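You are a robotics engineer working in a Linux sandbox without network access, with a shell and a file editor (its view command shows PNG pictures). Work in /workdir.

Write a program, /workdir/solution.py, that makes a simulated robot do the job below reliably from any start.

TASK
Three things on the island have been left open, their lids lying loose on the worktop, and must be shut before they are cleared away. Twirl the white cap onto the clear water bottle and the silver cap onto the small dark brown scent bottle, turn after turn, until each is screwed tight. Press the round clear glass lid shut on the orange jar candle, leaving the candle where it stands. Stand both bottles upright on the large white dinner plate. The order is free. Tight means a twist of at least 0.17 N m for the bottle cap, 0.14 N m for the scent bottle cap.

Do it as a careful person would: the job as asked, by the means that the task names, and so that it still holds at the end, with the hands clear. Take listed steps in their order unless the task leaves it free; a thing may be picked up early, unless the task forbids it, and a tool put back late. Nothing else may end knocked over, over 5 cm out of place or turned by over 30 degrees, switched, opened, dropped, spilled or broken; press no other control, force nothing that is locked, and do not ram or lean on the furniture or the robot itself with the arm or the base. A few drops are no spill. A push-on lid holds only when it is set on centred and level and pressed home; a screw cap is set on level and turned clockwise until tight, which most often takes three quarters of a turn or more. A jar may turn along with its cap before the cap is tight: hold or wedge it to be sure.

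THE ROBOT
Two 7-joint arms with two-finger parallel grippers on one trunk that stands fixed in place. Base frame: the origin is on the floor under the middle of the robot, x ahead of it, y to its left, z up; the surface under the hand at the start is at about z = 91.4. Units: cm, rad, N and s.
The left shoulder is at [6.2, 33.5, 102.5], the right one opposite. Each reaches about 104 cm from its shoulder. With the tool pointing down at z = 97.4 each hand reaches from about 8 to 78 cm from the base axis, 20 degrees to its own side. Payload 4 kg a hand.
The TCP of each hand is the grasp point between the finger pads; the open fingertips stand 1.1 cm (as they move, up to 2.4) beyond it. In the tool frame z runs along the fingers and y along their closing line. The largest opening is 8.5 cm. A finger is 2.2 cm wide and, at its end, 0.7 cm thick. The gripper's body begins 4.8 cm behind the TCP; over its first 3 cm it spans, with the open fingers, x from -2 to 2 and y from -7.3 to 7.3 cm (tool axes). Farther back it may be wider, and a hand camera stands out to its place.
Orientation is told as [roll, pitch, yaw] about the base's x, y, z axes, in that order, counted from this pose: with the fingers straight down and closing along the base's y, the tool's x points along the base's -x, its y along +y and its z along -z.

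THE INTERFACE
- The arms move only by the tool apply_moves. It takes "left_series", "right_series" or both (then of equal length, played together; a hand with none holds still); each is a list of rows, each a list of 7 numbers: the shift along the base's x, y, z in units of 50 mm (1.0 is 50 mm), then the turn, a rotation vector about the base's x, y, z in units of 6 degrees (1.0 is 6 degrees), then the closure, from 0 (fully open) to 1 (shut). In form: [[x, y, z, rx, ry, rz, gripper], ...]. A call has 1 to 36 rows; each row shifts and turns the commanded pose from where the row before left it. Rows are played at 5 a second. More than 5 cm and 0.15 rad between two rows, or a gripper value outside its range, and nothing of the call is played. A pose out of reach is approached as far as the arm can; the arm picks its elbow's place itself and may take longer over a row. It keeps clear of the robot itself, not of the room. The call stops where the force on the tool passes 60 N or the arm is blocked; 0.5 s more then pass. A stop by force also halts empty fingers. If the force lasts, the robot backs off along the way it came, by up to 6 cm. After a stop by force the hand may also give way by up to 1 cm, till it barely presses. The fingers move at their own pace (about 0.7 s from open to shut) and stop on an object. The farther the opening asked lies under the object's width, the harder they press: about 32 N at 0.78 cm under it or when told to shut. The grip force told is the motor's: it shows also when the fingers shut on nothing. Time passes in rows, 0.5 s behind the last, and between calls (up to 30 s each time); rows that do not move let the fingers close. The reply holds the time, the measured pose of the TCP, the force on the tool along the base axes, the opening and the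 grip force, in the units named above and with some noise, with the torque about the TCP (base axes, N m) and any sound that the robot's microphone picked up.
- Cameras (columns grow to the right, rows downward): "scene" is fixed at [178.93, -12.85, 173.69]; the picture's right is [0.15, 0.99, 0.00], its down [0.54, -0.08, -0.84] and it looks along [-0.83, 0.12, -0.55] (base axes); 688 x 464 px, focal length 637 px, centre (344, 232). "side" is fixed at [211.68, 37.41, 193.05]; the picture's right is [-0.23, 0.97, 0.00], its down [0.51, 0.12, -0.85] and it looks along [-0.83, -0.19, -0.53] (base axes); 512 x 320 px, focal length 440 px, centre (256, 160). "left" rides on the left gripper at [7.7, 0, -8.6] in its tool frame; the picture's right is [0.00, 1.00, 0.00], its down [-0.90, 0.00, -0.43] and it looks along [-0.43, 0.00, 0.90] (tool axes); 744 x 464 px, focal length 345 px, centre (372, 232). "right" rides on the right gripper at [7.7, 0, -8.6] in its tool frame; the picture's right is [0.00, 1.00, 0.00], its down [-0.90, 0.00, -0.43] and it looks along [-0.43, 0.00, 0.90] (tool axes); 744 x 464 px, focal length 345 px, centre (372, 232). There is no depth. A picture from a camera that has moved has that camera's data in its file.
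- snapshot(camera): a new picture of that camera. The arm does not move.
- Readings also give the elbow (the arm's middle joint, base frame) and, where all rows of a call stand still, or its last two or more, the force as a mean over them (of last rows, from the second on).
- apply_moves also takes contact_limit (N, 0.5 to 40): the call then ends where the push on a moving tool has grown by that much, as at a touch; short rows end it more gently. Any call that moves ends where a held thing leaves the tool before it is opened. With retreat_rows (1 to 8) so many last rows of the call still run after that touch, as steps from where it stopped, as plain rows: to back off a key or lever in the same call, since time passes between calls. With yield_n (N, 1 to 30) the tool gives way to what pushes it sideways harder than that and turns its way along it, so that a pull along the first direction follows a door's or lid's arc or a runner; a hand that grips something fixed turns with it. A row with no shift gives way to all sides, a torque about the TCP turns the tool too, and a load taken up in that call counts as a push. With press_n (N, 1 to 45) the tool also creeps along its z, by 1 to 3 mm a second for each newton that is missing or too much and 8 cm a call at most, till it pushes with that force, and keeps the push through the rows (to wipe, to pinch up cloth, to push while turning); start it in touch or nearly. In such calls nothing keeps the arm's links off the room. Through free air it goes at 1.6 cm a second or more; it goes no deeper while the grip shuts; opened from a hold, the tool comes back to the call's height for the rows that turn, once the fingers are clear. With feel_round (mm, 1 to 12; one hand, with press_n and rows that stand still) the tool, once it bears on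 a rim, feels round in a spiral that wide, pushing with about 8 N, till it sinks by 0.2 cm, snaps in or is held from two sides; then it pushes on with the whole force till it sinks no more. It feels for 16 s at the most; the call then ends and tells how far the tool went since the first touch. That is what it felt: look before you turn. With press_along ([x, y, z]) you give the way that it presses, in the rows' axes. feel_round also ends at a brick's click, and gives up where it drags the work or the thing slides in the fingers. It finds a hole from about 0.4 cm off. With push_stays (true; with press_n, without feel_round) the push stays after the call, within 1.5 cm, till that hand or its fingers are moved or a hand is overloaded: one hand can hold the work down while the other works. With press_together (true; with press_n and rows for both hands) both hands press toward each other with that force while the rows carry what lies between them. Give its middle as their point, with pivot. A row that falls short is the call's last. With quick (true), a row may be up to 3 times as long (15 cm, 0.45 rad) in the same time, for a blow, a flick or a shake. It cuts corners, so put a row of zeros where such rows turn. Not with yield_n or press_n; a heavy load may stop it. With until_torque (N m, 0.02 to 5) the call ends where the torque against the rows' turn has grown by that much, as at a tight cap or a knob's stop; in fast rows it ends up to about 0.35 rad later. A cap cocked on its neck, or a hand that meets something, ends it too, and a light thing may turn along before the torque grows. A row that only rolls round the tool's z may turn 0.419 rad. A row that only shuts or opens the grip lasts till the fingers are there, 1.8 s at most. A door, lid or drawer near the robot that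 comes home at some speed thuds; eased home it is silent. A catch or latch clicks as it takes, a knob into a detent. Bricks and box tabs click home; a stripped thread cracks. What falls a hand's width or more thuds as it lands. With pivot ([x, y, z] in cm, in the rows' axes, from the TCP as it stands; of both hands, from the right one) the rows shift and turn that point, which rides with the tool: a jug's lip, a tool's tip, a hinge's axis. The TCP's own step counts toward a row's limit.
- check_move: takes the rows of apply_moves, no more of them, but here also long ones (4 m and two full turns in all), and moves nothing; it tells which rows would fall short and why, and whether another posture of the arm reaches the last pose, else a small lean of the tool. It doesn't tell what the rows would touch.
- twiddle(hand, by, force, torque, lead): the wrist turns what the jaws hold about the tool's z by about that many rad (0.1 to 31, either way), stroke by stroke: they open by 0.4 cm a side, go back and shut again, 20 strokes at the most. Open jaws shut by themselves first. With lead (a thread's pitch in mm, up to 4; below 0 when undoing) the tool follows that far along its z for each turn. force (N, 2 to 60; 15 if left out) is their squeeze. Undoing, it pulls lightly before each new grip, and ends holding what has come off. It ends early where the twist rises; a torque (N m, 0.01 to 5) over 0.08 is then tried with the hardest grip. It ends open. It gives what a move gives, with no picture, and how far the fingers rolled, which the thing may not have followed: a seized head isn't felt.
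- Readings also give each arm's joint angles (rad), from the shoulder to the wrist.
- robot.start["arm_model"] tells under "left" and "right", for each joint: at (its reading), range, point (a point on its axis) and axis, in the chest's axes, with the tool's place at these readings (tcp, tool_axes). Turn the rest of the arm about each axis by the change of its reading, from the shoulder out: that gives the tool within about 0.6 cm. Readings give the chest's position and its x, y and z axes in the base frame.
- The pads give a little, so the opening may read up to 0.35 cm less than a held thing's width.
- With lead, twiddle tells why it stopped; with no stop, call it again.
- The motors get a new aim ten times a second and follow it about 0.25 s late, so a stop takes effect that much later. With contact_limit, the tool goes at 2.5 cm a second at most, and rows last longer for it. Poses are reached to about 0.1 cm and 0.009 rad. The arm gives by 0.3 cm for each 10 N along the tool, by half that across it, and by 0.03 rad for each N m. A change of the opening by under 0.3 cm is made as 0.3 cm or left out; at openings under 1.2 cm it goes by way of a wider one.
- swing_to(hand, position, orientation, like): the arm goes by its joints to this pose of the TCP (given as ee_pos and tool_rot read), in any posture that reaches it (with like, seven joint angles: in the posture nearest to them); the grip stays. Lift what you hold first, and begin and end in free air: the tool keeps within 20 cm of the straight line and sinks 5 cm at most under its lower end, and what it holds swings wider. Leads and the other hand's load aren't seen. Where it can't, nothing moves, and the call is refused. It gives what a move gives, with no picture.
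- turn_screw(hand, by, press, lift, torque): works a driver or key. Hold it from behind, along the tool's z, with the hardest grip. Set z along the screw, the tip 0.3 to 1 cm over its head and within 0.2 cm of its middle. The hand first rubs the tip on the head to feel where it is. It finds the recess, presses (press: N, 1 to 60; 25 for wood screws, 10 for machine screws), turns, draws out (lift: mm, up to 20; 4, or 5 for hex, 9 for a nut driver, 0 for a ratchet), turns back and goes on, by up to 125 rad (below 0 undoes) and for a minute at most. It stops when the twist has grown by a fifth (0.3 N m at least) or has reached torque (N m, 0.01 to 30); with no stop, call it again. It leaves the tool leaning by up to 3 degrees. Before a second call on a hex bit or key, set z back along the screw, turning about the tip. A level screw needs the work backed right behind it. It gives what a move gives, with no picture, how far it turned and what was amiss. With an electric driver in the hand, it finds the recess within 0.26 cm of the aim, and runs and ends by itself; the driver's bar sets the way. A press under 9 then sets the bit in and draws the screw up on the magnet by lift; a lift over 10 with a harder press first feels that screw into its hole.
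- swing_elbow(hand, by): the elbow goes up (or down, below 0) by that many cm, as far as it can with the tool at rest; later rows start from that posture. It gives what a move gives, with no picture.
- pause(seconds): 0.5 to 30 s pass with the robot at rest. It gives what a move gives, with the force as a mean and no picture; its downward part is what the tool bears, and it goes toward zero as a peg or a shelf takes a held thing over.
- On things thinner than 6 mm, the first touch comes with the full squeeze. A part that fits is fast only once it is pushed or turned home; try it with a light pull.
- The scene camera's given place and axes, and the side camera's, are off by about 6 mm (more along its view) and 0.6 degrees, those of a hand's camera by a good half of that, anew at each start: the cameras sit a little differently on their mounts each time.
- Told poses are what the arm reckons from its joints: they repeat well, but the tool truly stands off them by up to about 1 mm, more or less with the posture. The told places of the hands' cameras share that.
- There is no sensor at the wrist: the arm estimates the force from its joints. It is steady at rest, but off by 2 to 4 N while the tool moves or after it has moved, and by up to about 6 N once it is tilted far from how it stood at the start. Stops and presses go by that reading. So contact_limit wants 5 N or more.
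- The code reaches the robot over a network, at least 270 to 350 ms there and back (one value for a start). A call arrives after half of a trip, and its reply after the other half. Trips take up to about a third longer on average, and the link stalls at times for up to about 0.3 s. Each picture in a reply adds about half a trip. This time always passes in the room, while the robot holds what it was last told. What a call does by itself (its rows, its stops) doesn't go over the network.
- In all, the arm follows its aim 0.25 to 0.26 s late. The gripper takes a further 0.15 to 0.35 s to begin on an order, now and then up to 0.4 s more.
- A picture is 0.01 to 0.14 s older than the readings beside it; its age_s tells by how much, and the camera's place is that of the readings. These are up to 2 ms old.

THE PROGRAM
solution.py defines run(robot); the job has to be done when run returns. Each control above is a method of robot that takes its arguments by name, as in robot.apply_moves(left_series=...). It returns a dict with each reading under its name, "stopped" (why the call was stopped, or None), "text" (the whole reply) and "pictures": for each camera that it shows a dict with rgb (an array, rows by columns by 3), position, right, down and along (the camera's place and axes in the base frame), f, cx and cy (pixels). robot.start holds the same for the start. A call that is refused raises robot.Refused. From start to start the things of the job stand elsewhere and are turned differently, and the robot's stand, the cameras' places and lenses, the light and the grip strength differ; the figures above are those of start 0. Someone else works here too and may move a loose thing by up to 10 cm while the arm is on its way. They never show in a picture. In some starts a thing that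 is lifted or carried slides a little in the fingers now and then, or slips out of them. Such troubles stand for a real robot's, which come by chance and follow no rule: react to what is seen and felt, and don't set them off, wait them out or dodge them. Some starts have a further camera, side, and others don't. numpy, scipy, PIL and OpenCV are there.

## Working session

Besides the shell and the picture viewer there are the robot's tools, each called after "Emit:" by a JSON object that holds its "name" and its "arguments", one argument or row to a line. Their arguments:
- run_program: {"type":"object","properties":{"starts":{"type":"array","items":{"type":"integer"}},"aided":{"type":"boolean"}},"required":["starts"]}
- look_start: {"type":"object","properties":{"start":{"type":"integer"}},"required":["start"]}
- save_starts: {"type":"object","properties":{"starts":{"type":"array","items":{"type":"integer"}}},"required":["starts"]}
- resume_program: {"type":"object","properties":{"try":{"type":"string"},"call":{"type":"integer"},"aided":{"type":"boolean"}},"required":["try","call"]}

Start 0 reads:
clock: 0.0
left_ee_pos: [33.51, 17.08, 120.82]
left_tool_rot: [0.0, 0.0, 0.0]
left_ft_force: [0.0, 0.0, 0.0]
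left_ft_torque: [0.0, 0.0, 0.0]
left_opening: 8.53
left_finger_force: 0.1
left_joint angles: [0.424, 0.03, -0.101, 1.309, 0.003, 1.803, 2.616]
left_elbow: [7.3, 33.0, 144.5]
right_ee_pos: [33.99, -16.2, 120.77]
right_tool_rot: [0.0, 0.0, -0.002]
right_ft_force: [0.0, 0.0, 0.0]
right_ft_torque: [0.0, 0.0, 0.0]
right_opening: 8.53
right_finger_force: 0.1
right_joint angles: [0.534, 0.049, -0.003, 1.29, 0.0, 1.803, 2.604]
right_elbow: [8.0, -32.39, 144.51]
chest position: [-0.0, 0.02, 102.47]
chest axes: [[1.0, -0.0002, 0.0], [0.0002, 1.0, 0.0], [0.0, 0.0, 1.0]]
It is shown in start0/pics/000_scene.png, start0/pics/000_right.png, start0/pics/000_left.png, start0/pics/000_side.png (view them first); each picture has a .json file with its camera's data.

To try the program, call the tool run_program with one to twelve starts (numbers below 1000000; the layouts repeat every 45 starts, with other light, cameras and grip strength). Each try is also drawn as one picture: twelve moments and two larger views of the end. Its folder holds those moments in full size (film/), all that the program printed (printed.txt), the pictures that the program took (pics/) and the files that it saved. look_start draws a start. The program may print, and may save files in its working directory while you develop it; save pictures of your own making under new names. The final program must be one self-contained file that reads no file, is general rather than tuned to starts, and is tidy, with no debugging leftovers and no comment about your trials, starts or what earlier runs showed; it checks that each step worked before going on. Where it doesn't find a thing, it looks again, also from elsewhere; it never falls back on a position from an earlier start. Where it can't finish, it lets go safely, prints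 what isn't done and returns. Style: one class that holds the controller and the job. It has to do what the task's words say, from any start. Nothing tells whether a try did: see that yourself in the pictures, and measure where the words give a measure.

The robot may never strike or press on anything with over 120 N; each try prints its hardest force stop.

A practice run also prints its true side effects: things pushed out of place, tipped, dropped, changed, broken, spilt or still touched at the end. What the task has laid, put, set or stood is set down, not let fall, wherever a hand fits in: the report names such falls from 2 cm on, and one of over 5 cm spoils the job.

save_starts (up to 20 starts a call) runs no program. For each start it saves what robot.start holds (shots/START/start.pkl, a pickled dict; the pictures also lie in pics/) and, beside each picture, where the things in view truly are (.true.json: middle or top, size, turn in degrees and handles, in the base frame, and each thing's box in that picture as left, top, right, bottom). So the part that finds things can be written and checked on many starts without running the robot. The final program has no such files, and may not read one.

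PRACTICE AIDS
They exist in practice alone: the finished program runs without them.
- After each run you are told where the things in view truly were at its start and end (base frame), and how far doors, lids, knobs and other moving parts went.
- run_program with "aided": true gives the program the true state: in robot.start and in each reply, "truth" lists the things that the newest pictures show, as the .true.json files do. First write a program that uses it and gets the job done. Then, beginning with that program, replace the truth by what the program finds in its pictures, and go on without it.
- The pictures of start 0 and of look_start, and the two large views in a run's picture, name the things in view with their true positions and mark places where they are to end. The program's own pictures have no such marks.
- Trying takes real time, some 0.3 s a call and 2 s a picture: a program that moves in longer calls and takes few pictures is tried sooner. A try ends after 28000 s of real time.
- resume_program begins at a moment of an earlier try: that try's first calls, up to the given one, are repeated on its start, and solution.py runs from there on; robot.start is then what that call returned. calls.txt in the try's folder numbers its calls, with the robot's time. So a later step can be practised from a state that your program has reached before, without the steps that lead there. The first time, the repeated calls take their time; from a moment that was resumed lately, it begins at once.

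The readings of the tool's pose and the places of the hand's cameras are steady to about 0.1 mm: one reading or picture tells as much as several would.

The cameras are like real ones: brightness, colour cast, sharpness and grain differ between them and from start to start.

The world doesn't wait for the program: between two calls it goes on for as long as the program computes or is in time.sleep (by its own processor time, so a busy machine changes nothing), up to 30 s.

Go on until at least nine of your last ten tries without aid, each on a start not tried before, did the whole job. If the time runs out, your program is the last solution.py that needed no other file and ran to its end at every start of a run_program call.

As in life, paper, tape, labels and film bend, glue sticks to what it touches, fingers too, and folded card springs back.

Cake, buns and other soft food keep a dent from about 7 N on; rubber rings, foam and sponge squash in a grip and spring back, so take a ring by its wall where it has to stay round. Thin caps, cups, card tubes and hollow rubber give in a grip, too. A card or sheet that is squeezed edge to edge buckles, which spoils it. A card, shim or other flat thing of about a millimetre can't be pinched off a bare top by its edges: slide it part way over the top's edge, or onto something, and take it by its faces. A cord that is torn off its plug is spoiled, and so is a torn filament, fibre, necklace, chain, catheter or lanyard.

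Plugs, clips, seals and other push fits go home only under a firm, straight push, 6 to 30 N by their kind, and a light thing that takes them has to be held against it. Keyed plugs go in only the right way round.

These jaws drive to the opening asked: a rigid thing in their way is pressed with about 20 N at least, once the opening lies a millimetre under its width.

```bash
cd /workdir; ls -laR . | head -50; cat start0/pics/*.json; nproc; free -g; python3 -c "import sys, numpy, scipy, cv2, PIL; print(sys.version, numpy.__version__, scipy.__version__, cv2.__version__, PIL.__version__)"
```

```text
.:
total 16
drwxr-xr-x  4 agent agent 4096 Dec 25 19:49 .
drwxr-xr-x 22 root  root  4096 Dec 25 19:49 ..
drwxr-xr-x  2 agent agent 4096 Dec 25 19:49 pics
drwxr-xr-x  3 agent agent 4096 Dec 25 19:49 start0

./pics:
total 8
drwxr-xr-x 2 agent agent 4096 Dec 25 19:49 .
drwxr-xr-x 4 agent agent 4096 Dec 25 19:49 ..

./start0:
total 12
drwxr-xr-x 3 agent agent 4096 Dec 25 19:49 .
drwxr-xr-x 4 agent agent 4096 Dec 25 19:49 ..
drwxr-xr-x 2 agent agent 4096 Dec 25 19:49 pics

./start0/pics:
total 1608
drwxr-xr-x 2 agent agent   4096 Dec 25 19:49 .
drwxr-xr-x 3 agent agent   4096 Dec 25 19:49 ..
-rw-r--r-- 1 agent agent    194 Jan  1  1970 000_left.json
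-rw-r--r-- 1 agent agent 399128 Jan  1  1970 000_left.png
-rw-r--r-- 1 agent agent    194 Jan  1  1970 000_right.json
-rw-r--r-- 1 agent agent 495974 Jan  1  1970 000_right.png
-rw-r--r-- 1 agent agent    196 Jan  1  1970 000_scene.json
-rw-r--r-- 1 agent agent 452308 Jan  1  1970 000_scene.png
-rw-r--r-- 1 agent agent    195 Jan  1  1970 000_side.json
-rw-r--r-- 1 agent agent 262840 Jan  1  1970 000_side.png
{"position": [25.9, 16.97, 129.48], "right": [-0.0001, 1.0, -0.0005], "down": [0.9032, 0.0003, 0.4294], "along": [0.4294, -0.0004, -0.9032], "f": 344.7, "cx": 372.0, "cy": 232.0, "age_s": 0.031}{"position": [26.36, -16.07, 129.47], "right": [0.0014, 1.0, -0.0007], "down": [0.9032, -0.001, 0.4292], "along": [0.4292, -0.0013, -0.9032], "f": 344.7, "cx": 372.0, "cy": 232.0, "age_s": 0.03}{"position": [178.93, -12.85, 173.69], "right": [0.1478, 0.989, 0.0], "down": [0.5414, -0.0809, -0.8369], "along": [-0.8277, 0.1237, -0.5474], "f": 637.4, "cx": 344.0, "cy": 232.0, "age_s": 0.042}{"position": [211.68, 37.41, 193.05], "right": [-0.2252, 0.9743, 0.0], "down": [0.5134, 0.1187, -0.8499], "along": [-0.8281, -0.1914, -0.527], "f": 439.6, "cx": 256.0, "cy": 160.0, "age_s": 0.03}2
               total        used        free      shared  buff/cache   available
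Mem:               3           0           3           0           0           3
Swap:              0           0           0
3.13.15 (main, Aug  5 2026, 12:25:43) [GCC 15.3.0] 2.3.5 1.16.1 4.12.0 12.3.0
```

View /workdir/start0/pics/000_scene.png

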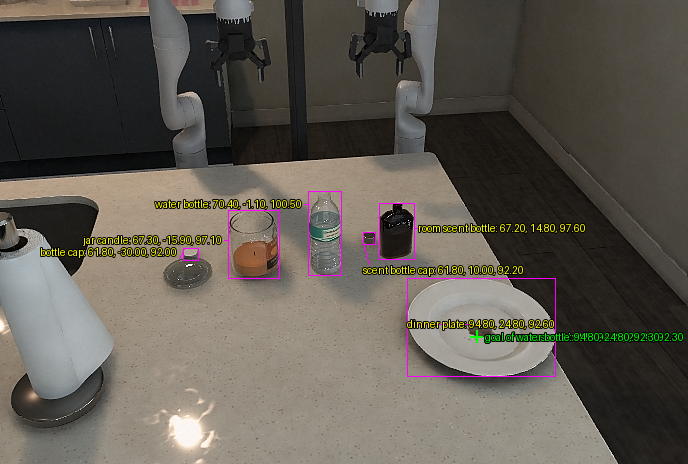

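View /workdir/start0/pics/000_right.png

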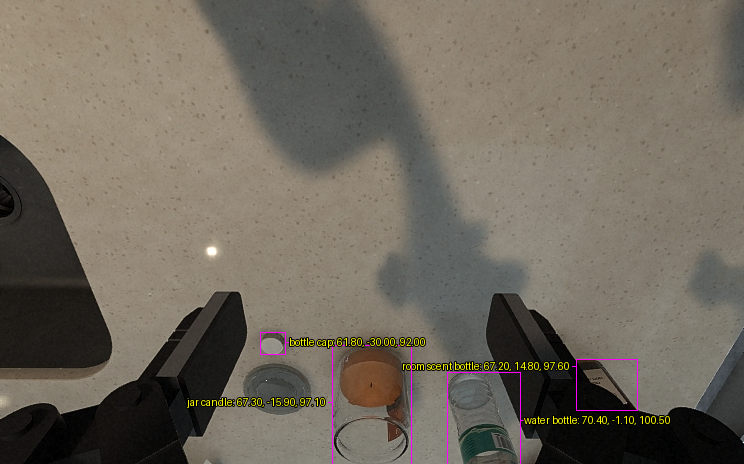

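View /workdir/start0/pics/000_left.png

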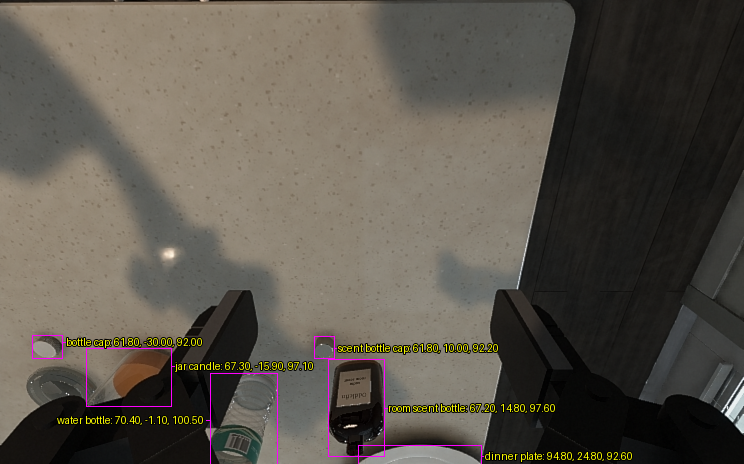

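View /workdir/start0/pics/000_side.png

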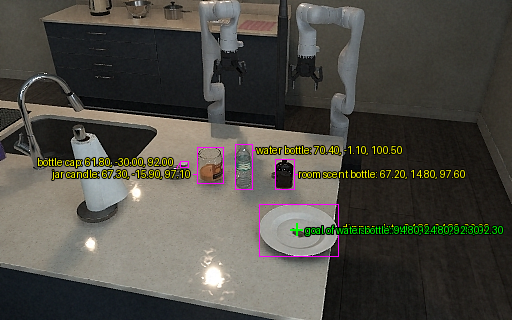

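Emit:
{"name": "save_starts", "arguments": {
  "starts": [0,1,2,3,4,5,6,7,8,9,10,11,12,13,14,15,16,17,18,19]
}}

```text
shots/0: start.pkl, pics/000_scene.true.json, pics/000_right.true.json, pics/000_left.true.json, pics/000_side.true.json
shots/1: start.pkl, pics/000_scene.true.json, pics/000_right.true.json, pics/000_left.true.json, pics/000_side.true.json
shots/2: start.pkl, pics/000_scene.true.json, pics/000_right.true.json, pics/000_left.true.json, pics/000_side.true.json
shots/3: start.pkl, pics/000_scene.true.json, pics/000_right.true.json, pics/000_left.true.json, pics/000_side.true.json
shots/4: start.pkl, pics/000_scene.true.json, pics/000_right.true.json, pics/000_left.true.json, pics/000_side.true.json
shots/5: start.pkl, pics/000_scene.true.json, pics/000_right.true.json, pics/000_left.true.json, pics/000_side.true.json
shots/6: start.pkl, pics/000_scene.true.json, pics/000_right.true.json, pics/000_left.true.json, pics/000_side.true.json
shots/7: start.pkl, pics/000_scene.true.json, pics/000_right.true.json, pics/000_left.true.json, pics/000_side.true.json
shots/8: start.pkl, pics/000_scene.true.json, pics/000_right.true.json, pics/000_left.true.json, pics/000_side.true.json
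shots/9: start.pkl, pics/000_scene.true.json, pics/000_right.true.json, pics/000_left.true.json, pics/000_side.true.json
shots/10: start.pkl, pics/000_scene.true.json, pics/000_right.true.json, pics/000_left.true.json, pics/000_side.true.json
shots/11: start.pkl, pics/000_scene.true.json, pics/000_right.true.json, pics/000_left.true.json, pics/000_side.true.json
shots/12: start.pkl, pics/000_scene.true.json, pics/000_right.true.json, pics/000_left.true.json, pics/000_side.true.json
shots/13: start.pkl, pics/000_scene.true.json, pics/000_right.true.json, pics/000_left.true.json, pics/000_side.true.json
shots/14: start.pkl, pics/000_scene.true.json, pics/000_right.true.json, pics/000_left.true.json, pics/000_side.true.json
shots/15: start.pkl, pics/000_scene.true.json, pics/000_right.true.json, pics/000_left.true.json, pics/000_side.true.json
shots/16: start.pkl, pics/000_scene.true.json, pics/000_right.true.json, pics/000_left.true.json, pics/000_side.true.json
shots/17: start.pkl, pics/000_scene.true.json, pics/000_right.true.json, pics/000_left.true.json, pics/000_side.true.json
shots/18: start.pkl, pics/000_scene.true.json, pics/000_right.true.json, pics/000_left.true.json, pics/000_side.true.json
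shots/19: start.pkl, pics/000_scene.true.json, pics/000_right.true.json, pics/000_left.true.json, pics/000_side.true.json
```

```bash
cd /workdir; ls -R shots/0; cat shots/0/pics/*.true.json; python3 -c "
import pickle
d=pickle.load(open('shots/0/start.pkl','rb'))
for k,v in d.items():
    if k=='pictures':
        for c,p in v.items(): print(c,{kk:(vv if kk!='rgb' else vv.shape) for kk,vv in p.items()})
    else: print(k,repr(v))
"
```

```text
shots/0:
pics
start.pkl

shots/0/pics:
000_left.json
000_left.png
000_left.true.json
000_right.json
000_right.png
000_right.true.json
000_scene.json
000_scene.png
000_scene.true.json
000_side.json
000_side.png
000_side.true.json
{"time_s": 0.0, "things": [{"name": "room scent bottle", "centre": [67.2, 14.8, 97.6], "size": [7.2, 4.5, 12.4], "yaw": -81.0, "tilt": 0, "foot_top_z": [91.4, 103.8], "box": [328, 359, 384, 456]}, {"name": "jar candle", "centre": [67.3, -15.9, 97.1], "size": [10.1, 10.0, 11.3], "yaw": 164.0, "tilt": 0, "foot_top_z": [91.4, 102.7], "box": [86, 348, 171, 406]}, {"name": "dinner plate", "centre": [94.8, 24.8, 92.6], "size": [27.0, 26.6, 2.5], "yaw": -100.0, "tilt": 0, "foot_top_z": [91.4, 93.9], "box": [358, 445, 481, 464]}, {"name": "water bottle", "centre": [70.4, -1.1, 100.5], "size": [6.7, 6.5, 18.3], "yaw": 117.0, "tilt": 0, "foot_top_z": [91.4, 109.7], "box": [210, 373, 277, 464]}, {"name": "scent bottle cap", "centre": [61.8, 10.0, 92.2], "size": [2.7, 2.7, 1.6], "yaw": -90.0, "tilt": 0, "foot_top_z": [91.4, 93.0], "box": [314, 336, 334, 358]}, {"name": "bottle cap", "centre": [61.8, -30.0, 92.0], "size": [3.2, 3.1, 1.2], "yaw": -90.0, "tilt": 0, "foot_top_z": [91.4, 92.6], "box": [32, 335, 62, 358]}]}{"time_s": 0.0, "things": [{"name": "room scent bottle", "centre": [67.2, 14.8, 97.6], "size": [7.2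, 4.5, 12.4], "yaw": -81.0, "tilt": 0, "foot_top_z": [91.4, 103.8], "box": [576, 359, 637, 410]}, {"name": "jar candle", "centre": [67.3, -15.9, 97.1], "size": [10.1, 10.0, 11.3], "yaw": 164.0, "tilt": 0, "foot_top_z": [91.4, 102.7], "box": [332, 345, 411, 464]}, {"name": "dinner plate", "centre": [94.8, 24.8, 92.6], "size": [27.0, 26.6, 2.5], "yaw": -100.0, "tilt": 0, "foot_top_z": [91.4, 93.9]}, {"name": "water bottle", "centre": [70.4, -1.1, 100.5], "size": [6.7, 6.5, 18.3], "yaw": 117.0, "tilt": 0, "foot_top_z": [91.4, 109.7], "box": [447, 372, 520, 464]}, {"name": "scent bottle cap", "centre": [61.8, 10.0, 92.2], "size": [2.7, 2.7, 1.6], "yaw": -90.0, "tilt": 0, "foot_top_z": [91.4, 93.0]}, {"name": "bottle cap", "centre": [61.8, -30.0, 92.0], "size": [3.2, 3.1, 1.2], "yaw": -90.0, "tilt": 0, "foot_top_z": [91.4, 92.6], "box": [260, 332, 285, 354]}]}{"time_s": 0.0, "things": [{"name": "room scent bottle", "centre": [67.2, 14.8, 97.6], "size": [7.2, 4.5, 12.4], "yaw": -81.0, "tilt": 0, "foot_top_z": [91.4, 103.8], "box": [379, 203, 414, 259]}, {"name": "jar candle", "centre": [67.3, -15.9, 97.1], "size": [10.1, 10.0, 11.3], "yaw": 164.0, "tilt": 0, "foot_top_z": [91.4, 102.7], "box": [228, 210, 279, 278]}, {"name": "dinner plate", "centre": [94.8, 24.8, 92.6], "size": [27.0, 26.6, 2.5], "yaw": -100.0, "tilt": 0, "foot_top_z": [91.4, 93.9], "box": [407, 278, 555, 376]}, {"name": "water bottle", "centre": [70.4, -1.1, 100.5], "size": [6.7, 6.5, 18.3], "yaw": 117.0, "tilt": 0, "foot_top_z": [91.4, 109.7], "box": [308, 191, 341, 275]}, {"name": "scent bottle cap", "centre": [61.8, 10.0, 92.2], "size": [2.7, 2.7, 1.6], "yaw": -90.0, "tilt": 0, "foot_top_z": [91.4, 93.0], "box": [363, 232, 375, 244]}, {"name": "bottle cap", "centre": [61.8, -30.0, 92.0], "size": [3.2, 3.1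, 1.2], "yaw": -90.0, "tilt": 0, "foot_top_z": [91.4, 92.6], "box": [183, 248, 198, 260]}]}{"time_s": 0.0, "things": [{"name": "room scent bottle", "centre": [67.2, 14.8, 97.6], "size": [7.2, 4.5, 12.4], "yaw": -81.0, "tilt": 0, "foot_top_z": [91.4, 103.8], "box": [275, 159, 294, 189]}, {"name": "jar candle", "centre": [67.3, -15.9, 97.1], "size": [10.1, 10.0, 11.3], "yaw": 164.0, "tilt": 0, "foot_top_z": [91.4, 102.7], "box": [197, 147, 223, 183]}, {"name": "dinner plate", "centre": [94.8, 24.8, 92.6], "size": [27.0, 26.6, 2.5], "yaw": -100.0, "tilt": 0, "foot_top_z": [91.4, 93.9], "box": [259, 204, 338, 256]}, {"name": "water bottle", "centre": [70.4, -1.1, 100.5], "size": [6.7, 6.5, 18.3], "yaw": 117.0, "tilt": 0, "foot_top_z": [91.4, 109.7], "box": [235, 144, 252, 189]}, {"name": "scent bottle cap", "centre": [61.8, 10.0, 92.2], "size": [2.7, 2.7, 1.6], "yaw": -90.0, "tilt": 0, "foot_top_z": [91.4, 93.0]}, {"name": "bottle cap", "centre": [61.8, -30.0, 92.0], "size": [3.2, 3.1, 1.2], "yaw": -90.0, "tilt": 0, "foot_top_z": [91.4, 92.6], "box": [180, 161, 188, 167]}]}stopped None
text 'clock: 0.0\nleft_ee_pos: [33.51, 17.08, 120.82]\nleft_tool_rot: [0.0, 0.0, 0.0]\nleft_ft_force: [0.0, 0.0, 0.0]\nleft_ft_torque: [0.0, 0.0, 0.0]\nleft_opening: 8.53\nleft_finger_force: 0.1\nleft_joint angles: [0.424, 0.03, -0.101, 1.309, 0.003, 1.803, 2.616]\nleft_elbow: [7.3, 33.0, 144.5]\nright_ee_pos: [33.99, -16.2, 120.77]\nright_tool_rot: [0.0, 0.0, -0.002]\nright_ft_force: [0.0, 0.0, 0.0]\nright_ft_torque: [0.0, 0.0, 0.0]\nright_opening: 8.53\nright_finger_force: 0.1\nright_joint angles: [0.534, 0.049, -0.003, 1.29, 0.0, 1.803, 2.604]\nright_elbow: [8.0, -32.39, 144.51]\nchest position: [-0.0, 0.02, 102.47]\nchest axes: [[1.0, -0.0002, 0.0], [0.0002, 1.0, 0.0], [0.0, 0.0, 1.0]]'
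clock 0.0
left_ee_pos [33.51, 17.08, 120.82]
left_tool_rot [0.0, 0.0, 0.0]
left_ft_force [0.0, 0.0, 0.0]
left_ft_torque [0.0, 0.0, 0.0]
left_opening 8.53
left_finger_force 0.1
left_joint angles [0.424, 0.03, -0.101, 1.309, 0.003, 1.803, 2.616]
left_elbow [7.3, 33.0, 144.5]
right_ee_pos [33.99, -16.2, 120.77]
right_tool_rot [0.0, 0.0, -0.002]
right_ft_force [0.0, 0.0, 0.0]
right_ft_torque [0.0, 0.0, 0.0]
right_opening 8.53
right_finger_force 0.1
right_joint angles [0.534, 0.049, -0.003, 1.29, 0.0, 1.803, 2.604]
right_elbow [8.0, -32.39, 144.51]
chest position [-0.0, 0.02, 102.47]
chest axes [[1.0, -0.0002, 0.0], [0.0002, 1.0, 0.0], [0.0, 0.0, 1.0]]
scene {'position': array([178.93, -12.85, 173.69]), 'right': array([0.1478, 0.989 , 0.    ]), 'down': array([ 0.5414, -0.0809, -0.8369]), 'along': array([-0.8277,  0.1237, -0.5474]), 'f': 637.4, 'cx': 344.0, 'cy': 232.0, 'age_s': 0.042, 'rgb': (464, 688, 3)}
right {'position': array([ 26.36, -16.07, 129.47]), 'right': array([ 1.4e-03,  1.0e+00, -7.0e-04]), 'down': array([ 0.9032, -0.001 ,  0.4292]), 'along': array([ 0.4292, -0.0013, -0.9032]), 'f': 344.7, 'cx': 372.0, 'cy': 232.0, 'age_s': 0.03, 'rgb': (464, 744, 3)}
left {'position': array([ 25.9 ,  16.97, 129.48]), 'right': array([-1.e-04,  1.e+00, -5.e-04]), 'down': array([9.032e-01, 3.000e-04, 4.294e-01]), 'along': array([ 4.294e-01, -4.000e-04, -9.032e-01]), 'f': 344.7, 'cx': 372.0, 'cy': 232.0, 'age_s': 0.031, 'rgb': (464, 744, 3)}
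side {'position': array([211.68,  37.41, 193.05]), 'right': array([-0.2252,  0.9743,  0.    ]), 'down': array([ 0.5134,  0.1187, -0.8499]), 'along': array([-0.8281, -0.1914, -0.527 ]), 'f': 439.6, 'cx': 256.0, 'cy': 160.0, 'age_s': 0.03, 'rgb': (320, 512, 3)}
arm_model {'left': {'at': [0.42359, 0.03037, -0.10088, 1.30865, 0.00279, 1.80258, 2.61712], 'range': [[-3.05433, 3.05433], [-2.19911, 2.19911], [-3.05433, 3.05433], [0.03491, 2.53073], [-3.05433, 3.05433], [-2.04204, 2.04204], [-3.05433, 3.05433]], 'point': [[6.0, 33.0, -12.84], [6.22, 33.49, 0.0], [7.07, 33.81, 21.03], [7.33, 32.99, 42.06], [24.58, 22.3, 46.85], [33.49, 17.13, 49.29], [33.49, 17.11, 32.54]], 'axis': [[0.0, 0.0, -1.0], [0.4111, 0.9116, 0.0], [0.0277, -0.0125, 0.9995], [0.5007, 0.8656, -0.0031], [0.8428, -0.4867, 0.2299], [0.5002, 0.8659, -0.0003], [0.0001, -0.0003, -1.0]], 'slides': [False, False, False, False, False, False, False], 'tcp': [33.49, 17.1, 18.34], 'tool_axes': [[-1.0, -0.0007, -0.0001], [-0.0007, 1.0, -0.0003], [0.0001, -0.0003, -1.0]]}, 'right': {'at': [0.53372, 0.04922, -0.00314, 1.28962, 0.00017, 1.80275, 2.60368], 'range': [[-3.05433, 3.05433], [-2.19911, 2.19911], [-3.05433, 3.05433], [0.03491, 2.53073], [-3.05433, 3.05433], [-2.04204, 2.04204], [-3.05433, 3.05433]], 'point': [[6.0, -33.0, -12.84], [6.27, -33.46, 0.0], [7.49, -33.48, 21.01], [8.06, -32.41, 42.03], [25.16, -21.49, 46.81], [34.01, -16.2, 49.25], [34.0, -16.19, 32.5]], 'axis': [[0.0, 0.0, 1.0], [-0.5088, 0.8609, 0.0], [-0.0424, -0.0251, -0.9988], [-0.5115, 0.8593, 0.0002], [-0.8363, -0.4978, -0.2298], [-0.5114, 0.8593, 0.0], [0.0001, 0.0001, 1.0]], 'slides': [False, False, False, False, False, False, False], 'tcp': [34.0, -16.19, 18.3], 'tool_axes': [[-1.0, 0.0011, 0.0001], [0.0011, 1.0, -0.0001], [-0.0001, -0.0001,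 -1.0]]}}
```

Emit:
{"name": "save_starts", "arguments": {
  "starts": [20,21,22,23,24,25,26,27,28,29,30,31,32,33,34,35,36,37,38,39]
}}

```text
shots/20: start.pkl, pics/000_scene.true.json, pics/000_right.true.json, pics/000_left.true.json, pics/000_side.true.json
shots/21: start.pkl, pics/000_scene.true.json, pics/000_right.true.json, pics/000_left.true.json, pics/000_side.true.json
shots/22: start.pkl, pics/000_scene.true.json, pics/000_right.true.json, pics/000_left.true.json, pics/000_side.true.json
shots/23: start.pkl, pics/000_scene.true.json, pics/000_right.true.json, pics/000_left.true.json, pics/000_side.true.json
shots/24: start.pkl, pics/000_scene.true.json, pics/000_right.true.json, pics/000_left.true.json, pics/000_side.true.json
shots/25: start.pkl, pics/000_scene.true.json, pics/000_right.true.json, pics/000_left.true.json, pics/000_side.true.json
shots/26: start.pkl, pics/000_scene.true.json, pics/000_right.true.json, pics/000_left.true.json, pics/000_side.true.json
shots/27: start.pkl, pics/000_scene.true.json, pics/000_right.true.json, pics/000_left.true.json, pics/000_side.true.json
shots/28: start.pkl, pics/000_scene.true.json, pics/000_right.true.json, pics/000_left.true.json, pics/000_side.true.json
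shots/29: start.pkl, pics/000_scene.true.json, pics/000_right.true.json, pics/000_left.true.json, pics/000_side.true.json
shots/30: start.pkl, pics/000_scene.true.json, pics/000_right.true.json, pics/000_left.true.json, pics/000_side.true.json
shots/31: start.pkl, pics/000_scene.true.json, pics/000_right.true.json, pics/000_left.true.json, pics/000_side.true.json
shots/32: start.pkl, pics/000_scene.true.json, pics/000_right.true.json, pics/000_left.true.json, pics/000_side.true.json
shots/33: start.pkl, pics/000_scene.true.json, pics/000_right.true.json, pics/000_left.true.json, pics/000_side.true.json
shots/34: start.pkl, pics/000_scene.true.json, pics/000_right.true.json, pics/000_left.true.json, pics/000_side.true.json
shots/35: start.pkl, pics/000_scene.true.json, pics/000_right.true.json, pics/000_left.true.json, pics/000_side.true.json
shots/36: start.pkl, pics/000_scene.true.json, pics/000_right.true.json, pics/000_left.true.json, pics/000_side.true.json
shots/37: start.pkl, pics/000_scene.true.json, pics/000_right.true.json, pics/000_left.true.json, pics/000_side.true.json
shots/38: start.pkl, pics/000_scene.true.json, pics/000_right.true.json, pics/000_left.true.json, pics/000_side.true.json
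shots/39: start.pkl, pics/000_scene.true.json, pics/000_right.true.json, pics/000_left.true.json, pics/000_side.true.json
```

Emit:
{"name": "save_starts", "arguments": {
  "starts": [40,41,42,43,44,45,46,47,48,49,50,51,52,53,54,55,56,57,58,59]
}}

```text
shots/40: start.pkl, pics/000_scene.true.json, pics/000_right.true.json, pics/000_left.true.json, pics/000_side.true.json
shots/41: start.pkl, pics/000_scene.true.json, pics/000_right.true.json, pics/000_left.true.json, pics/000_side.true.json
shots/42: start.pkl, pics/000_scene.true.json, pics/000_right.true.json, pics/000_left.true.json, pics/000_side.true.json
shots/43: start.pkl, pics/000_scene.true.json, pics/000_right.true.json, pics/000_left.true.json, pics/000_side.true.json
shots/44: start.pkl, pics/000_scene.true.json, pics/000_right.true.json, pics/000_left.true.json, pics/000_side.true.json
shots/45: start.pkl, pics/000_scene.true.json, pics/000_right.true.json, pics/000_left.true.json, pics/000_side.true.json
shots/46: start.pkl, pics/000_scene.true.json, pics/000_right.true.json, pics/000_left.true.json, pics/000_side.true.json
shots/47: start.pkl, pics/000_scene.true.json, pics/000_right.true.json, pics/000_left.true.json, pics/000_side.true.json
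shots/48: start.pkl, pics/000_scene.true.json, pics/000_right.true.json, pics/000_left.true.json, pics/000_side.true.json
shots/49: start.pkl, pics/000_scene.true.json, pics/000_right.true.json, pics/000_left.true.json, pics/000_side.true.json
shots/50: start.pkl, pics/000_scene.true.json, pics/000_right.true.json, pics/000_left.true.json, pics/000_side.true.json
shots/51: start.pkl, pics/000_scene.true.json, pics/000_right.true.json, pics/000_left.true.json, pics/000_side.true.json
shots/52: start.pkl, pics/000_scene.true.json, pics/000_right.true.json, pics/000_left.true.json, pics/000_side.true.json
shots/53: start.pkl, pics/000_scene.true.json, pics/000_right.true.json, pics/000_left.true.json, pics/000_side.true.json
shots/54: start.pkl, pics/000_scene.true.json, pics/000_right.true.json, pics/000_left.true.json, pics/000_side.true.json
shots/55: start.pkl, pics/000_scene.true.json, pics/000_right.true.json, pics/000_left.true.json, pics/000_side.true.json
shots/56: start.pkl, pics/000_scene.true.json, pics/000_right.true.json, pics/000_left.true.json, pics/000_side.true.json
shots/57: start.pkl, pics/000_scene.true.json, pics/000_right.true.json, pics/000_left.true.json, pics/000_side.true.json
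shots/58: start.pkl, pics/000_scene.true.json, pics/000_right.true.json, pics/000_left.true.json, pics/000_side.true.json
shots/59: start.pkl, pics/000_scene.true.json, pics/000_right.true.json, pics/000_left.true.json, pics/000_side.true.json
```

```bash
cd /workdir; mkdir -p tools view; cat > tools/summ.py <<'E'
import json,pickle,glob,os
import numpy as np
names=["water bottle","bottle cap","room scent bottle","scent bottle cap","jar candle","dinner plate"]
alln=set()
for s in range(60):
    T={}
    for f in glob.glob(f'shots/{s}/pics/*.true.json'):
        for t in json.load(open(f))['things']:
            T[t['name']]=t; alln.add(t['name'])
    d=pickle.load(open(f'shots/{s}/start.pkl','rb'))
    print(s,' | '.join((f"{T[n]['centre'][0]:5.1f},{T[n]['centre'][1]:5.1f},{T[n]['yaw']:4.0f}" if n in T else '      none      ') for n in names), T['water bottle']['foot_top_z'], list(d['pictures'].keys())[3:], d['left_ee_pos'], d['pictures']['scene']['position'])
print(alln)
E
python3 tools/summ.py
cat > tools/mont.py <<'E'
import sys,pickle,cv2,numpy as np
a,b=int(sys.argv[1]),int(sys.argv[2]); cam=sys.argv[3]
ims=[]
for s in range(a,b):
    d=pickle.load(open(f'shots/{s}/start.pkl','rb'))
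    im=d['pictures'][cam]['rgb'].copy()
    cv2.putText(im,str(s),(5,25),0,0.9,(255,255,0),2)
    ims.append(im)
n=3
while len(ims)%n: ims.append(ims[0]*0)
M=np.vstack([np.hstack(ims[i:i+n]) for i in range(0,len(ims),n)])
cv2.imwrite(f'view/m_{cam}_{a}.png',M[...,::-1])
E
python3 tools/mont.py 0 9 scene;python3 tools/mont.py 9 18 scene
```

```text
0  70.4, -1.1, 117 |  61.8,-30.0, -90 |  67.2, 14.8, -81 |  61.8, 10.0, -90 |  67.3,-15.9, 164 |  94.8, 24.8,-100 [91.4, 109.7] ['side'] [33.51, 17.08, 120.82] [178.93 -12.85 173.69]
1  38.6,-21.1, 159 |  24.6,-25.0, -90 |  28.1, 23.3,  45 |  24.6, 15.0, -90 |  44.6,  6.9, 172 |  67.0, 17.5,  -4 [91.4, 109.7] ['side'] [35.07, 13.53, 123.57] [ 91.13  37.17 179.34]
2  44.6,-24.2, 163 |  32.2,-25.0, -90 |  48.3, 20.2, -73 |  32.2, 15.0, -90 |  58.9,-20.8, -75 |  74.8,  3.9,-166 [91.4, 109.7] ['side'] [35.89, 11.34, 120.8] [142.98  47.81 183.35]
3  45.0,-18.1, -88 |  39.5,-25.0, -90 |  67.0, -6.4,   4 |  39.5, 15.0, -90 |  57.8,-25.8, 136 |  71.1, 28.8,-154 [91.4, 109.7] ['side'] [35.59, 12.2, 120.8] [ 87.11 145.4  194.83]
4  45.1, -8.6,-107 |  48.1,-20.0, -90 |  40.5, 11.1,-109 |  48.1, 20.0, -90 |  94.7,-14.0, -10 |  79.0, 12.9,-110 [91.4, 109.7] ['side'] [36.19, 10.25, 120.78] [151.96 -35.32 193.84]
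5  52.1, -9.6,  48 |  47.0,-27.1, -90 |  40.0,  5.9,-139 |  47.0, 12.9, -90 |  78.3, -4.9, 128 |  68.1, 31.9,  83 [91.4, 109.7] ['side'] [33.13, 17.76, 120.82] [ 105.55 -108.65  208.67]
6  49.5,-10.1,  29 |  47.2,-25.0, -90 |  54.9, 20.1,-124 |  47.2, 15.0, -90 |  64.9,-22.3, 163 |  96.4, 23.6, 173 [91.4, 109.7] ['side'] [35.76, 11.69, 120.82] [104.55 -66.22 159.78]
7  52.3,-31.8,-103 |  34.3,-25.0, -90 |  39.3, 25.7,-119 |  34.3, 15.0, -90 |  61.3, -8.5,  39 |  72.0, 22.0, 149 [91.4, 109.7] ['side'] [34.39, 15.21, 123.32] [124.44 -74.1  177.96]
8  56.8,-38.4, -10 |  36.8,-30.0, -90 |  38.9,-13.0, -70 |  36.8, 10.0, -90 |  54.5, -6.8, 171 |  84.9, 24.2, -87 [91.4, 109.7] ['side'] [36.22, 10.17, 120.79] [122.48  35.7  167.28]
9  48.7,-30.8,  69 |  43.6,-20.0, -90 |  49.9,  0.7,-135 |  43.6, 20.0, -90 |  58.5,-15.4, -58 |  81.7, 25.5, 138 [91.4, 109.7] ['side'] [35.34, 12.91, 120.79] [123.57 -47.6  162.47]
10  75.2,  9.4,  99 |  55.7,-20.0, -90 |  47.1, 23.7, 174 |  55.7, 20.0, -90 | 101.6, -3.0,  87 |  96.1, 19.8, -88 [91.4, 109.7] ['side'] [31.49, 20.62, 120.83] [ 90.78 -70.79 159.9 ]
11  64.2,-35.2, 107 |  39.3,-30.0, -90 |  53.7, -3.9,-156 |  39.3, 10.0, -90 |  47.8,-16.8,  86 |  87.7,  2.6,  91 [91.4, 109.7] ['side'] [36.57, 8.62, 120.79] [ 60.54 -91.71 165.61]
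12  38.0,-29.9, 139 |  40.3,-20.0, -90 |  44.5, -4.8,-159 |  40.3, 20.0, -90 |  62.6, -2.9, 174 |  69.1, 30.8, -81 [91.4, 109.7] ['side'] [34.68, 14.56, 124.27] [ 68.01 -68.07 172.75]
13  58.1,-15.5, -47 |       none       |  57.6, -5.6,-178 |  60.1,  0.0, -90 |  79.0,-26.3,  96 |  99.6, 12.8,   9 [91.4, 109.7] ['side'] [36.88, 7.34, 120.84] [116.02  24.43 187.8 ]
14  48.2,-15.5, 106 |  44.3,-30.0, -90 |  43.6,  1.6, 153 |  44.3, 10.0, -90 |  95.2,-16.7, -47 |  85.1,  9.4,  21 [91.4, 109.7] ['side'] [35.21, 13.13, 120.81] [101.92 135.42 201.36]
15  49.8,-26.1,  93 |  47.0,-35.5, -90 |  79.2, -2.2,  60 |  47.0,  4.5, -90 |  71.9,-14.4, -18 |  76.7, 22.9, -53 [91.4, 109.7] ['side'] [35.86, 11.42, 120.79] [ 63.51 -46.66 188.85]
16  49.4,-34.0, -77 |  27.4,-25.0, -90 |  37.8,  3.8, 169 |  27.4, 15.0, -90 |  66.3, -7.1,-117 |  55.6, 27.0,  10 [91.4, 109.7] ['side'] [35.29, 13.24, 123.63] [ 71.64  52.17 183.26]
17  41.4,-16.4,  70 |  28.5,-30.0, -90 |  33.8, -4.1, -55 |  28.5, 10.0, -90 |  60.3, -6.8, 161 |  74.9, 21.7,-151 [91.4, 109.7] ['side'] [36.22, 10.2, 120.78] [117.33  46.3  161.3 ]
18  46.4,-19.9, 109 |  60.3,-20.0, -90 |  53.0,  3.6,-129 |  60.3, 20.0, -90 |  90.3,-15.6,   3 |  85.4, 22.2, 105 [91.4, 109.7] ['side'] [36.17, 10.27, 120.8] [142.09 -58.   192.03]
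19  69.8, -8.5,-100 |  58.5,-30.0, -90 |  48.7,-13.9, -52 |  58.5, 10.0, -90 |  89.6,-22.9, -82 |  97.9, 22.6, 127 [91.4, 109.7] ['side'] [36.26, 9.83, 120.83] [155.91  79.06 178.22]
20  58.4, 12.3, 136 |  52.0,-18.9, -90 |  55.5,  0.2,  66 |  52.0, 21.1, -90 |  93.1, -4.4, -59 |  82.6, 27.4, 153 [91.4, 109.7] ['side'] [33.27, 17.42, 120.8] [184.11 -37.75 212.26]
21  61.9,  6.4, -85 |  53.6,-25.0, -90 |  80.2, -4.1, -53 |  53.6, 15.0, -90 |  89.4,-21.9, 118 |  92.9, 25.3, 124 [91.4, 109.7] ['side'] [36.02, 10.84, 120.78] [ 66.68 -63.4  169.78]
22  36.4, -1.0,-166 |  40.1,-30.0, -90 |  38.7, 22.7, 122 |  40.1, 10.0, -90 |  86.3,-12.7, 123 |  65.5, 18.2, -50 [91.4, 109.7] ['side'] [33.57, 17.04, 123.82] [120.62  47.73 157.26]
23  48.6,-25.6,-177 |  56.1,-30.0, -90 |  53.2,  3.1,-160 |  56.1, 10.0, -90 |  98.2,-20.1, 131 |  91.9, 14.6,  74 [91.4, 109.7] ['side'] [35.94, 11.12, 120.78] [123.1  -33.53 181.96]
24  42.5,  4.4,  93 |  42.0,-22.9, -90 |  67.7, 10.2, 137 |  42.0, 17.1, -90 |  62.0, -6.0, -14 |  91.0, 22.3,  73 [91.4, 109.7] ['side'] [35.17, 13.27, 120.8] [ 77.95  72.96 175.19]
25  52.2,-28.2, 175 |  32.6,-30.0, -90 |  33.6,  1.6, 135 |  32.6, 10.0, -90 |  39.1,-16.6, 103 |  68.9, 10.4,  -4 [91.4, 109.7] ['side'] [36.48, 9.09, 120.8] [ 93.65  51.83 160.62]
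26  44.1, -3.2,  96 |  47.0,-34.6, -90 |  56.7,  8.3,-100 |  47.0,  5.4, -90 |  83.3,-13.2, -61 |  91.0, 13.7, 145 [91.4, 109.7] ['side'] [36.29, 9.87, 120.8] [145.92  15.3  158.83]
27  58.0,-13.8,-161 |  55.7,-30.0, -90 |  70.9, -8.9, -29 |  55.7, 10.0, -90 |  93.6, -6.7, 144 |  74.7, 17.3,-175 [91.4, 109.7] ['side'] [35.61, 12.11, 120.85] [ 93.97  65.52 159.06]
28  59.2, -9.5, -97 |  41.7,-30.0, -90 |  41.0,-12.2,   4 |  41.7, 10.0, -90 |  86.0,-16.1,  40 |  80.8, 14.2, -87 [91.4, 109.7] ['side'] [36.6, 8.64, 120.81] [ 47.78  74.57 161.43]
29  55.0,-29.1,-169 |  47.0,-20.8, -90 |  46.2, 26.0,  44 |  47.0, 19.2, -90 |  74.6, -9.9, 174 |  89.7, 21.2, 131 [91.4, 109.7] ['side'] [34.67, 14.63, 120.77] [ 96.9  -93.11 194.23]
30  31.4,-18.3,  83 |  47.4,-25.0, -90 |  48.9, 22.9, 105 |  47.4, 15.0, -90 |  95.5, -5.6, -18 |  92.0, 20.1,-105 [91.4, 109.7] ['side'] [35.84, 11.36, 120.82] [118.29 -14.34 194.63]
31  40.7,-29.7, -87 |  47.0,-30.6, -90 |  36.0,  6.8, 177 |  47.0,  9.4, -90 |  73.4,  0.8,  64 |  71.8, 28.0, 174 [91.4, 109.7] ['side'] [36.42, 9.46, 124.29] [ 79.68 -54.19 180.54]
32  43.4,-14.6, -10 |  50.8,-30.0, -90 |  46.0, -2.7, -70 |  50.8, 10.0, -90 |  99.1,-11.0,-155 |  99.5, 17.1, -83 [91.4, 109.7] ['side'] [36.44, 9.33, 120.81] [153.62  46.81 201.44]
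33  48.6,-10.9,-118 |  47.0,-31.6, -90 |  39.6,-19.6, -95 |  47.0,  8.4, -90 |  91.9,-20.4, 115 |  72.0, 15.0,-141 [91.4, 109.7] ['side'] [37.17, 5.61, 120.8] [121.5   33.27 179.94]
34  44.6,-27.5,  77 |  26.3,-20.0, -90 |  32.0, -6.3,  87 |  26.3, 20.0, -90 |  69.3,  1.6,  -2 |  49.2, 32.1, -87 [91.4, 109.7] ['side'] [36.09, 10.5, 120.77] [ 71.32  59.33 177.83]
35  38.6,-30.7, 173 |  48.2,-30.0, -90 |  35.9,  6.5,  -3 |  48.2, 10.0, -90 |  90.6,-23.3,  70 |  91.9, 20.8, 125 [91.4, 109.7] ['side'] [36.35, 9.68, 120.81] [  98.8  -141.73  209.59]
36  35.6,-13.1,-144 |  39.0,-30.0, -90 |  57.2,  7.0,-107 |  39.0, 10.0, -90 |  84.6, -7.3,  72 |  88.6, 18.2, 166 [91.4, 109.7] ['side'] [34.18, 15.71, 120.8] [129.06 -33.79 167.41]
37  53.1,-26.2, 164 |  61.1,-20.0, -90 |  64.7, 12.3,  -9 |  61.1, 20.0, -90 |  94.5,-20.3, -83 |  94.6, 13.2,-135 [91.4, 109.7] ['side'] [34.61, 14.76, 120.79] [ 77.44 -82.29 161.78]
38  68.1,-20.0,  23 |  52.0,-26.9, -90 |  41.1,  5.8, -32 |  52.0, 13.1, -90 |  89.2, -6.4,-108 |  91.0, 31.6, -25 [91.4, 109.7] ['side'] [35.91, 11.32, 120.79] [128.5   56.98 165.3 ]
39  36.6,-20.2, -80 |  28.5,-25.0, -90 |  36.7, -6.2,  49 |  28.5, 15.0, -90 |  60.1, -1.7, -15 |  59.2, 29.2,-108 [91.4, 109.7] ['side'] [36.52, 8.95, 123.93] [ 70.59  76.97 176.7 ]
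40  58.5,-17.6, -42 |  34.1,-30.0, -90 |  60.7, -5.8,  58 |  34.1, 10.0, -90 |  75.4,-16.0, -40 |  65.7, 23.1,  56 [91.4, 109.7] ['side'] [37.0, 6.86, 120.77] [107.01 -43.01 169.35]
41  36.0,-25.5, -26 |  27.9,-30.0, -90 |  29.7, -3.3, 169 |  27.9, 10.0, -90 |  69.5,-10.1,-138 |  71.0, 20.9,-128 [91.4, 109.7] ['side'] [35.49, 12.52, 120.82] [108.65 -24.92 174.84]
42  40.8,-10.5,  -1 |  48.8,-20.0, -90 |  44.8, 30.8,  65 |  48.8, 20.0, -90 |  96.6, -3.6,  -1 |  70.4, 32.1, -91 [91.4, 109.7] ['side'] [32.91, 18.21, 124.14] [ 72.78 -72.45 214.39]
43  48.0,-17.7, -43 |  38.9,-20.0, -90 |  44.6, 28.2, 160 |  38.9, 20.0, -90 |  61.2,-17.9,-151 |  73.0,  9.3, -54 [91.4, 109.7] ['side'] [36.05, 10.7, 120.79] [ 50.01  71.62 172.14]
44  44.7, -2.4,-109 |  34.2,-20.0, -90 |  50.7, 14.4,  90 |  34.2, 20.0, -90 |  80.0, -5.2,-124 |  81.8, 25.7, 176 [91.4, 109.7] ['side'] [33.5, 17.12, 120.71] [127.45 -28.94 209.6 ]
45  70.4, -1.1, 117 |  61.8,-30.0, -90 |  67.2, 14.8, -81 |  61.8, 10.0, -90 |  67.3,-15.9, 164 |  94.8, 24.8,-100 [91.4, 109.7] ['side'] [34.25, 15.5, 120.78] [ 41.24  50.63 183.87]
46  38.6,-21.1, 159 |  24.6,-25.0, -90 |  28.1, 23.3,  45 |  24.6, 15.0, -90 |  44.6,  6.9, 172 |  67.0, 17.5,  -4 [91.4, 109.7] ['side'] [34.76, 14.34, 120.77] [ 95.42 -38.74 171.66]
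47  44.6,-24.2, 163 |  32.2,-25.0, -90 |  48.3, 20.2, -73 |  32.2, 15.0, -90 |  58.9,-20.8, -75 |  74.8,  3.9,-166 [91.4, 109.7] ['side'] [36.65, 8.57, 120.8] [123.07  25.79 160.98]
48  45.0,-18.1, -88 |  39.5,-25.0, -90 |  67.0, -6.4,   4 |  39.5, 15.0, -90 |  57.8,-25.8, 136 |  71.1, 28.8,-154 [91.4, 109.7] ['side'] [37.0, 7.14, 120.8] [ 93.27  39.73 185.77]
49  45.1, -8.6,-107 |  48.1,-20.0, -90 |  40.5, 11.1,-109 |  48.1, 20.0, -90 |  94.7,-14.0, -10 |  79.0, 12.9,-110 [91.4, 109.7] ['side'] [33.93, 16.24, 120.78] [129.06 -34.62 162.57]
50  52.1, -9.6,  48 |  47.0,-27.1, -90 |  40.0,  5.9,-139 |  47.0, 12.9, -90 |  78.3, -4.9, 128 |  68.1, 31.9,  83 [91.4, 109.7] ['side'] [33.8, 16.54, 120.78] [ 66.95 -49.54 174.71]
51  49.5,-10.1,  29 |  47.2,-25.0, -90 |  54.9, 20.1,-124 |  47.2, 15.0, -90 |  64.9,-22.3, 163 |  96.4, 23.6, 173 [91.4, 109.7] ['side'] [35.63, 12.19, 120.8] [147.31 -10.43 158.45]
52  52.3,-31.8,-103 |  34.3,-25.0, -90 |  39.3, 25.7,-119 |  34.3, 15.0, -90 |  61.3, -8.5,  39 |  72.0, 22.0, 149 [91.4, 109.7] ['side'] [35.83, 11.45, 120.79] [104.71 -39.31 171.08]
53  56.8,-38.4, -10 |  36.8,-30.0, -90 |  38.9,-13.0, -70 |  36.8, 10.0, -90 |  54.5, -6.8, 171 |  84.9, 24.2, -87 [91.4, 109.7] ['side'] [37.13, 5.93, 120.81] [ 77.3  -88.75 205.96]
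54  48.7,-30.8,  69 |  43.6,-20.0, -90 |  49.9,  0.7,-135 |  43.6, 20.0, -90 |  58.5,-15.4, -58 |  81.7, 25.5, 138 [91.4, 109.7] ['side'] [36.38, 9.6, 120.79] [ 93.96 -67.55 166.65]
55  75.2,  9.4,  99 |  55.7,-20.0, -90 |  47.1, 23.7, 174 |  55.7, 20.0, -90 | 101.6, -3.0,  87 |  96.1, 19.8, -88 [91.4, 109.7] ['side'] [31.28, 20.85, 120.82] [ 79.83 -74.85 157.53]
56  64.2,-35.2, 107 |  39.3,-30.0, -90 |  53.7, -3.9,-156 |  39.3, 10.0, -90 |  47.8,-16.8,  86 |  87.7,  2.6,  91 [91.4, 109.7] ['side'] [37.29, 5.23, 120.81] [ 71.93 -90.91 165.04]
57  38.0,-29.9, 139 |  40.3,-20.0, -90 |  44.5, -4.8,-159 |  40.3, 20.0, -90 |  62.6, -2.9, 174 |  69.1, 30.8, -81 [91.4, 109.7] ['side'] [34.39, 15.16, 120.82] [ 80.91  51.11 192.58]
58  58.1,-15.5, -47 |       none       |  57.6, -5.6,-178 |  60.1,  0.0, -90 |  79.0,-26.3,  96 |  99.6, 12.8,   9 [91.4, 109.7] ['side'] [36.79, 7.85, 120.8] [ 75.78  72.34 159.13]
59  48.2,-15.5, 106 |  44.3,-30.0, -90 |  43.6,  1.6, 153 |  44.3, 10.0, -90 |  95.2,-16.7, -47 |  85.1,  9.4,  21 [91.4, 109.7] ['side'] [36.25, 10.14, 120.8] [135.23  76.48 182.09]
{'scent bottle cap', 'candle lid', 'water bottle', 'room scent bottle', 'jar candle', 'dinner plate', 'bottle cap'}
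```

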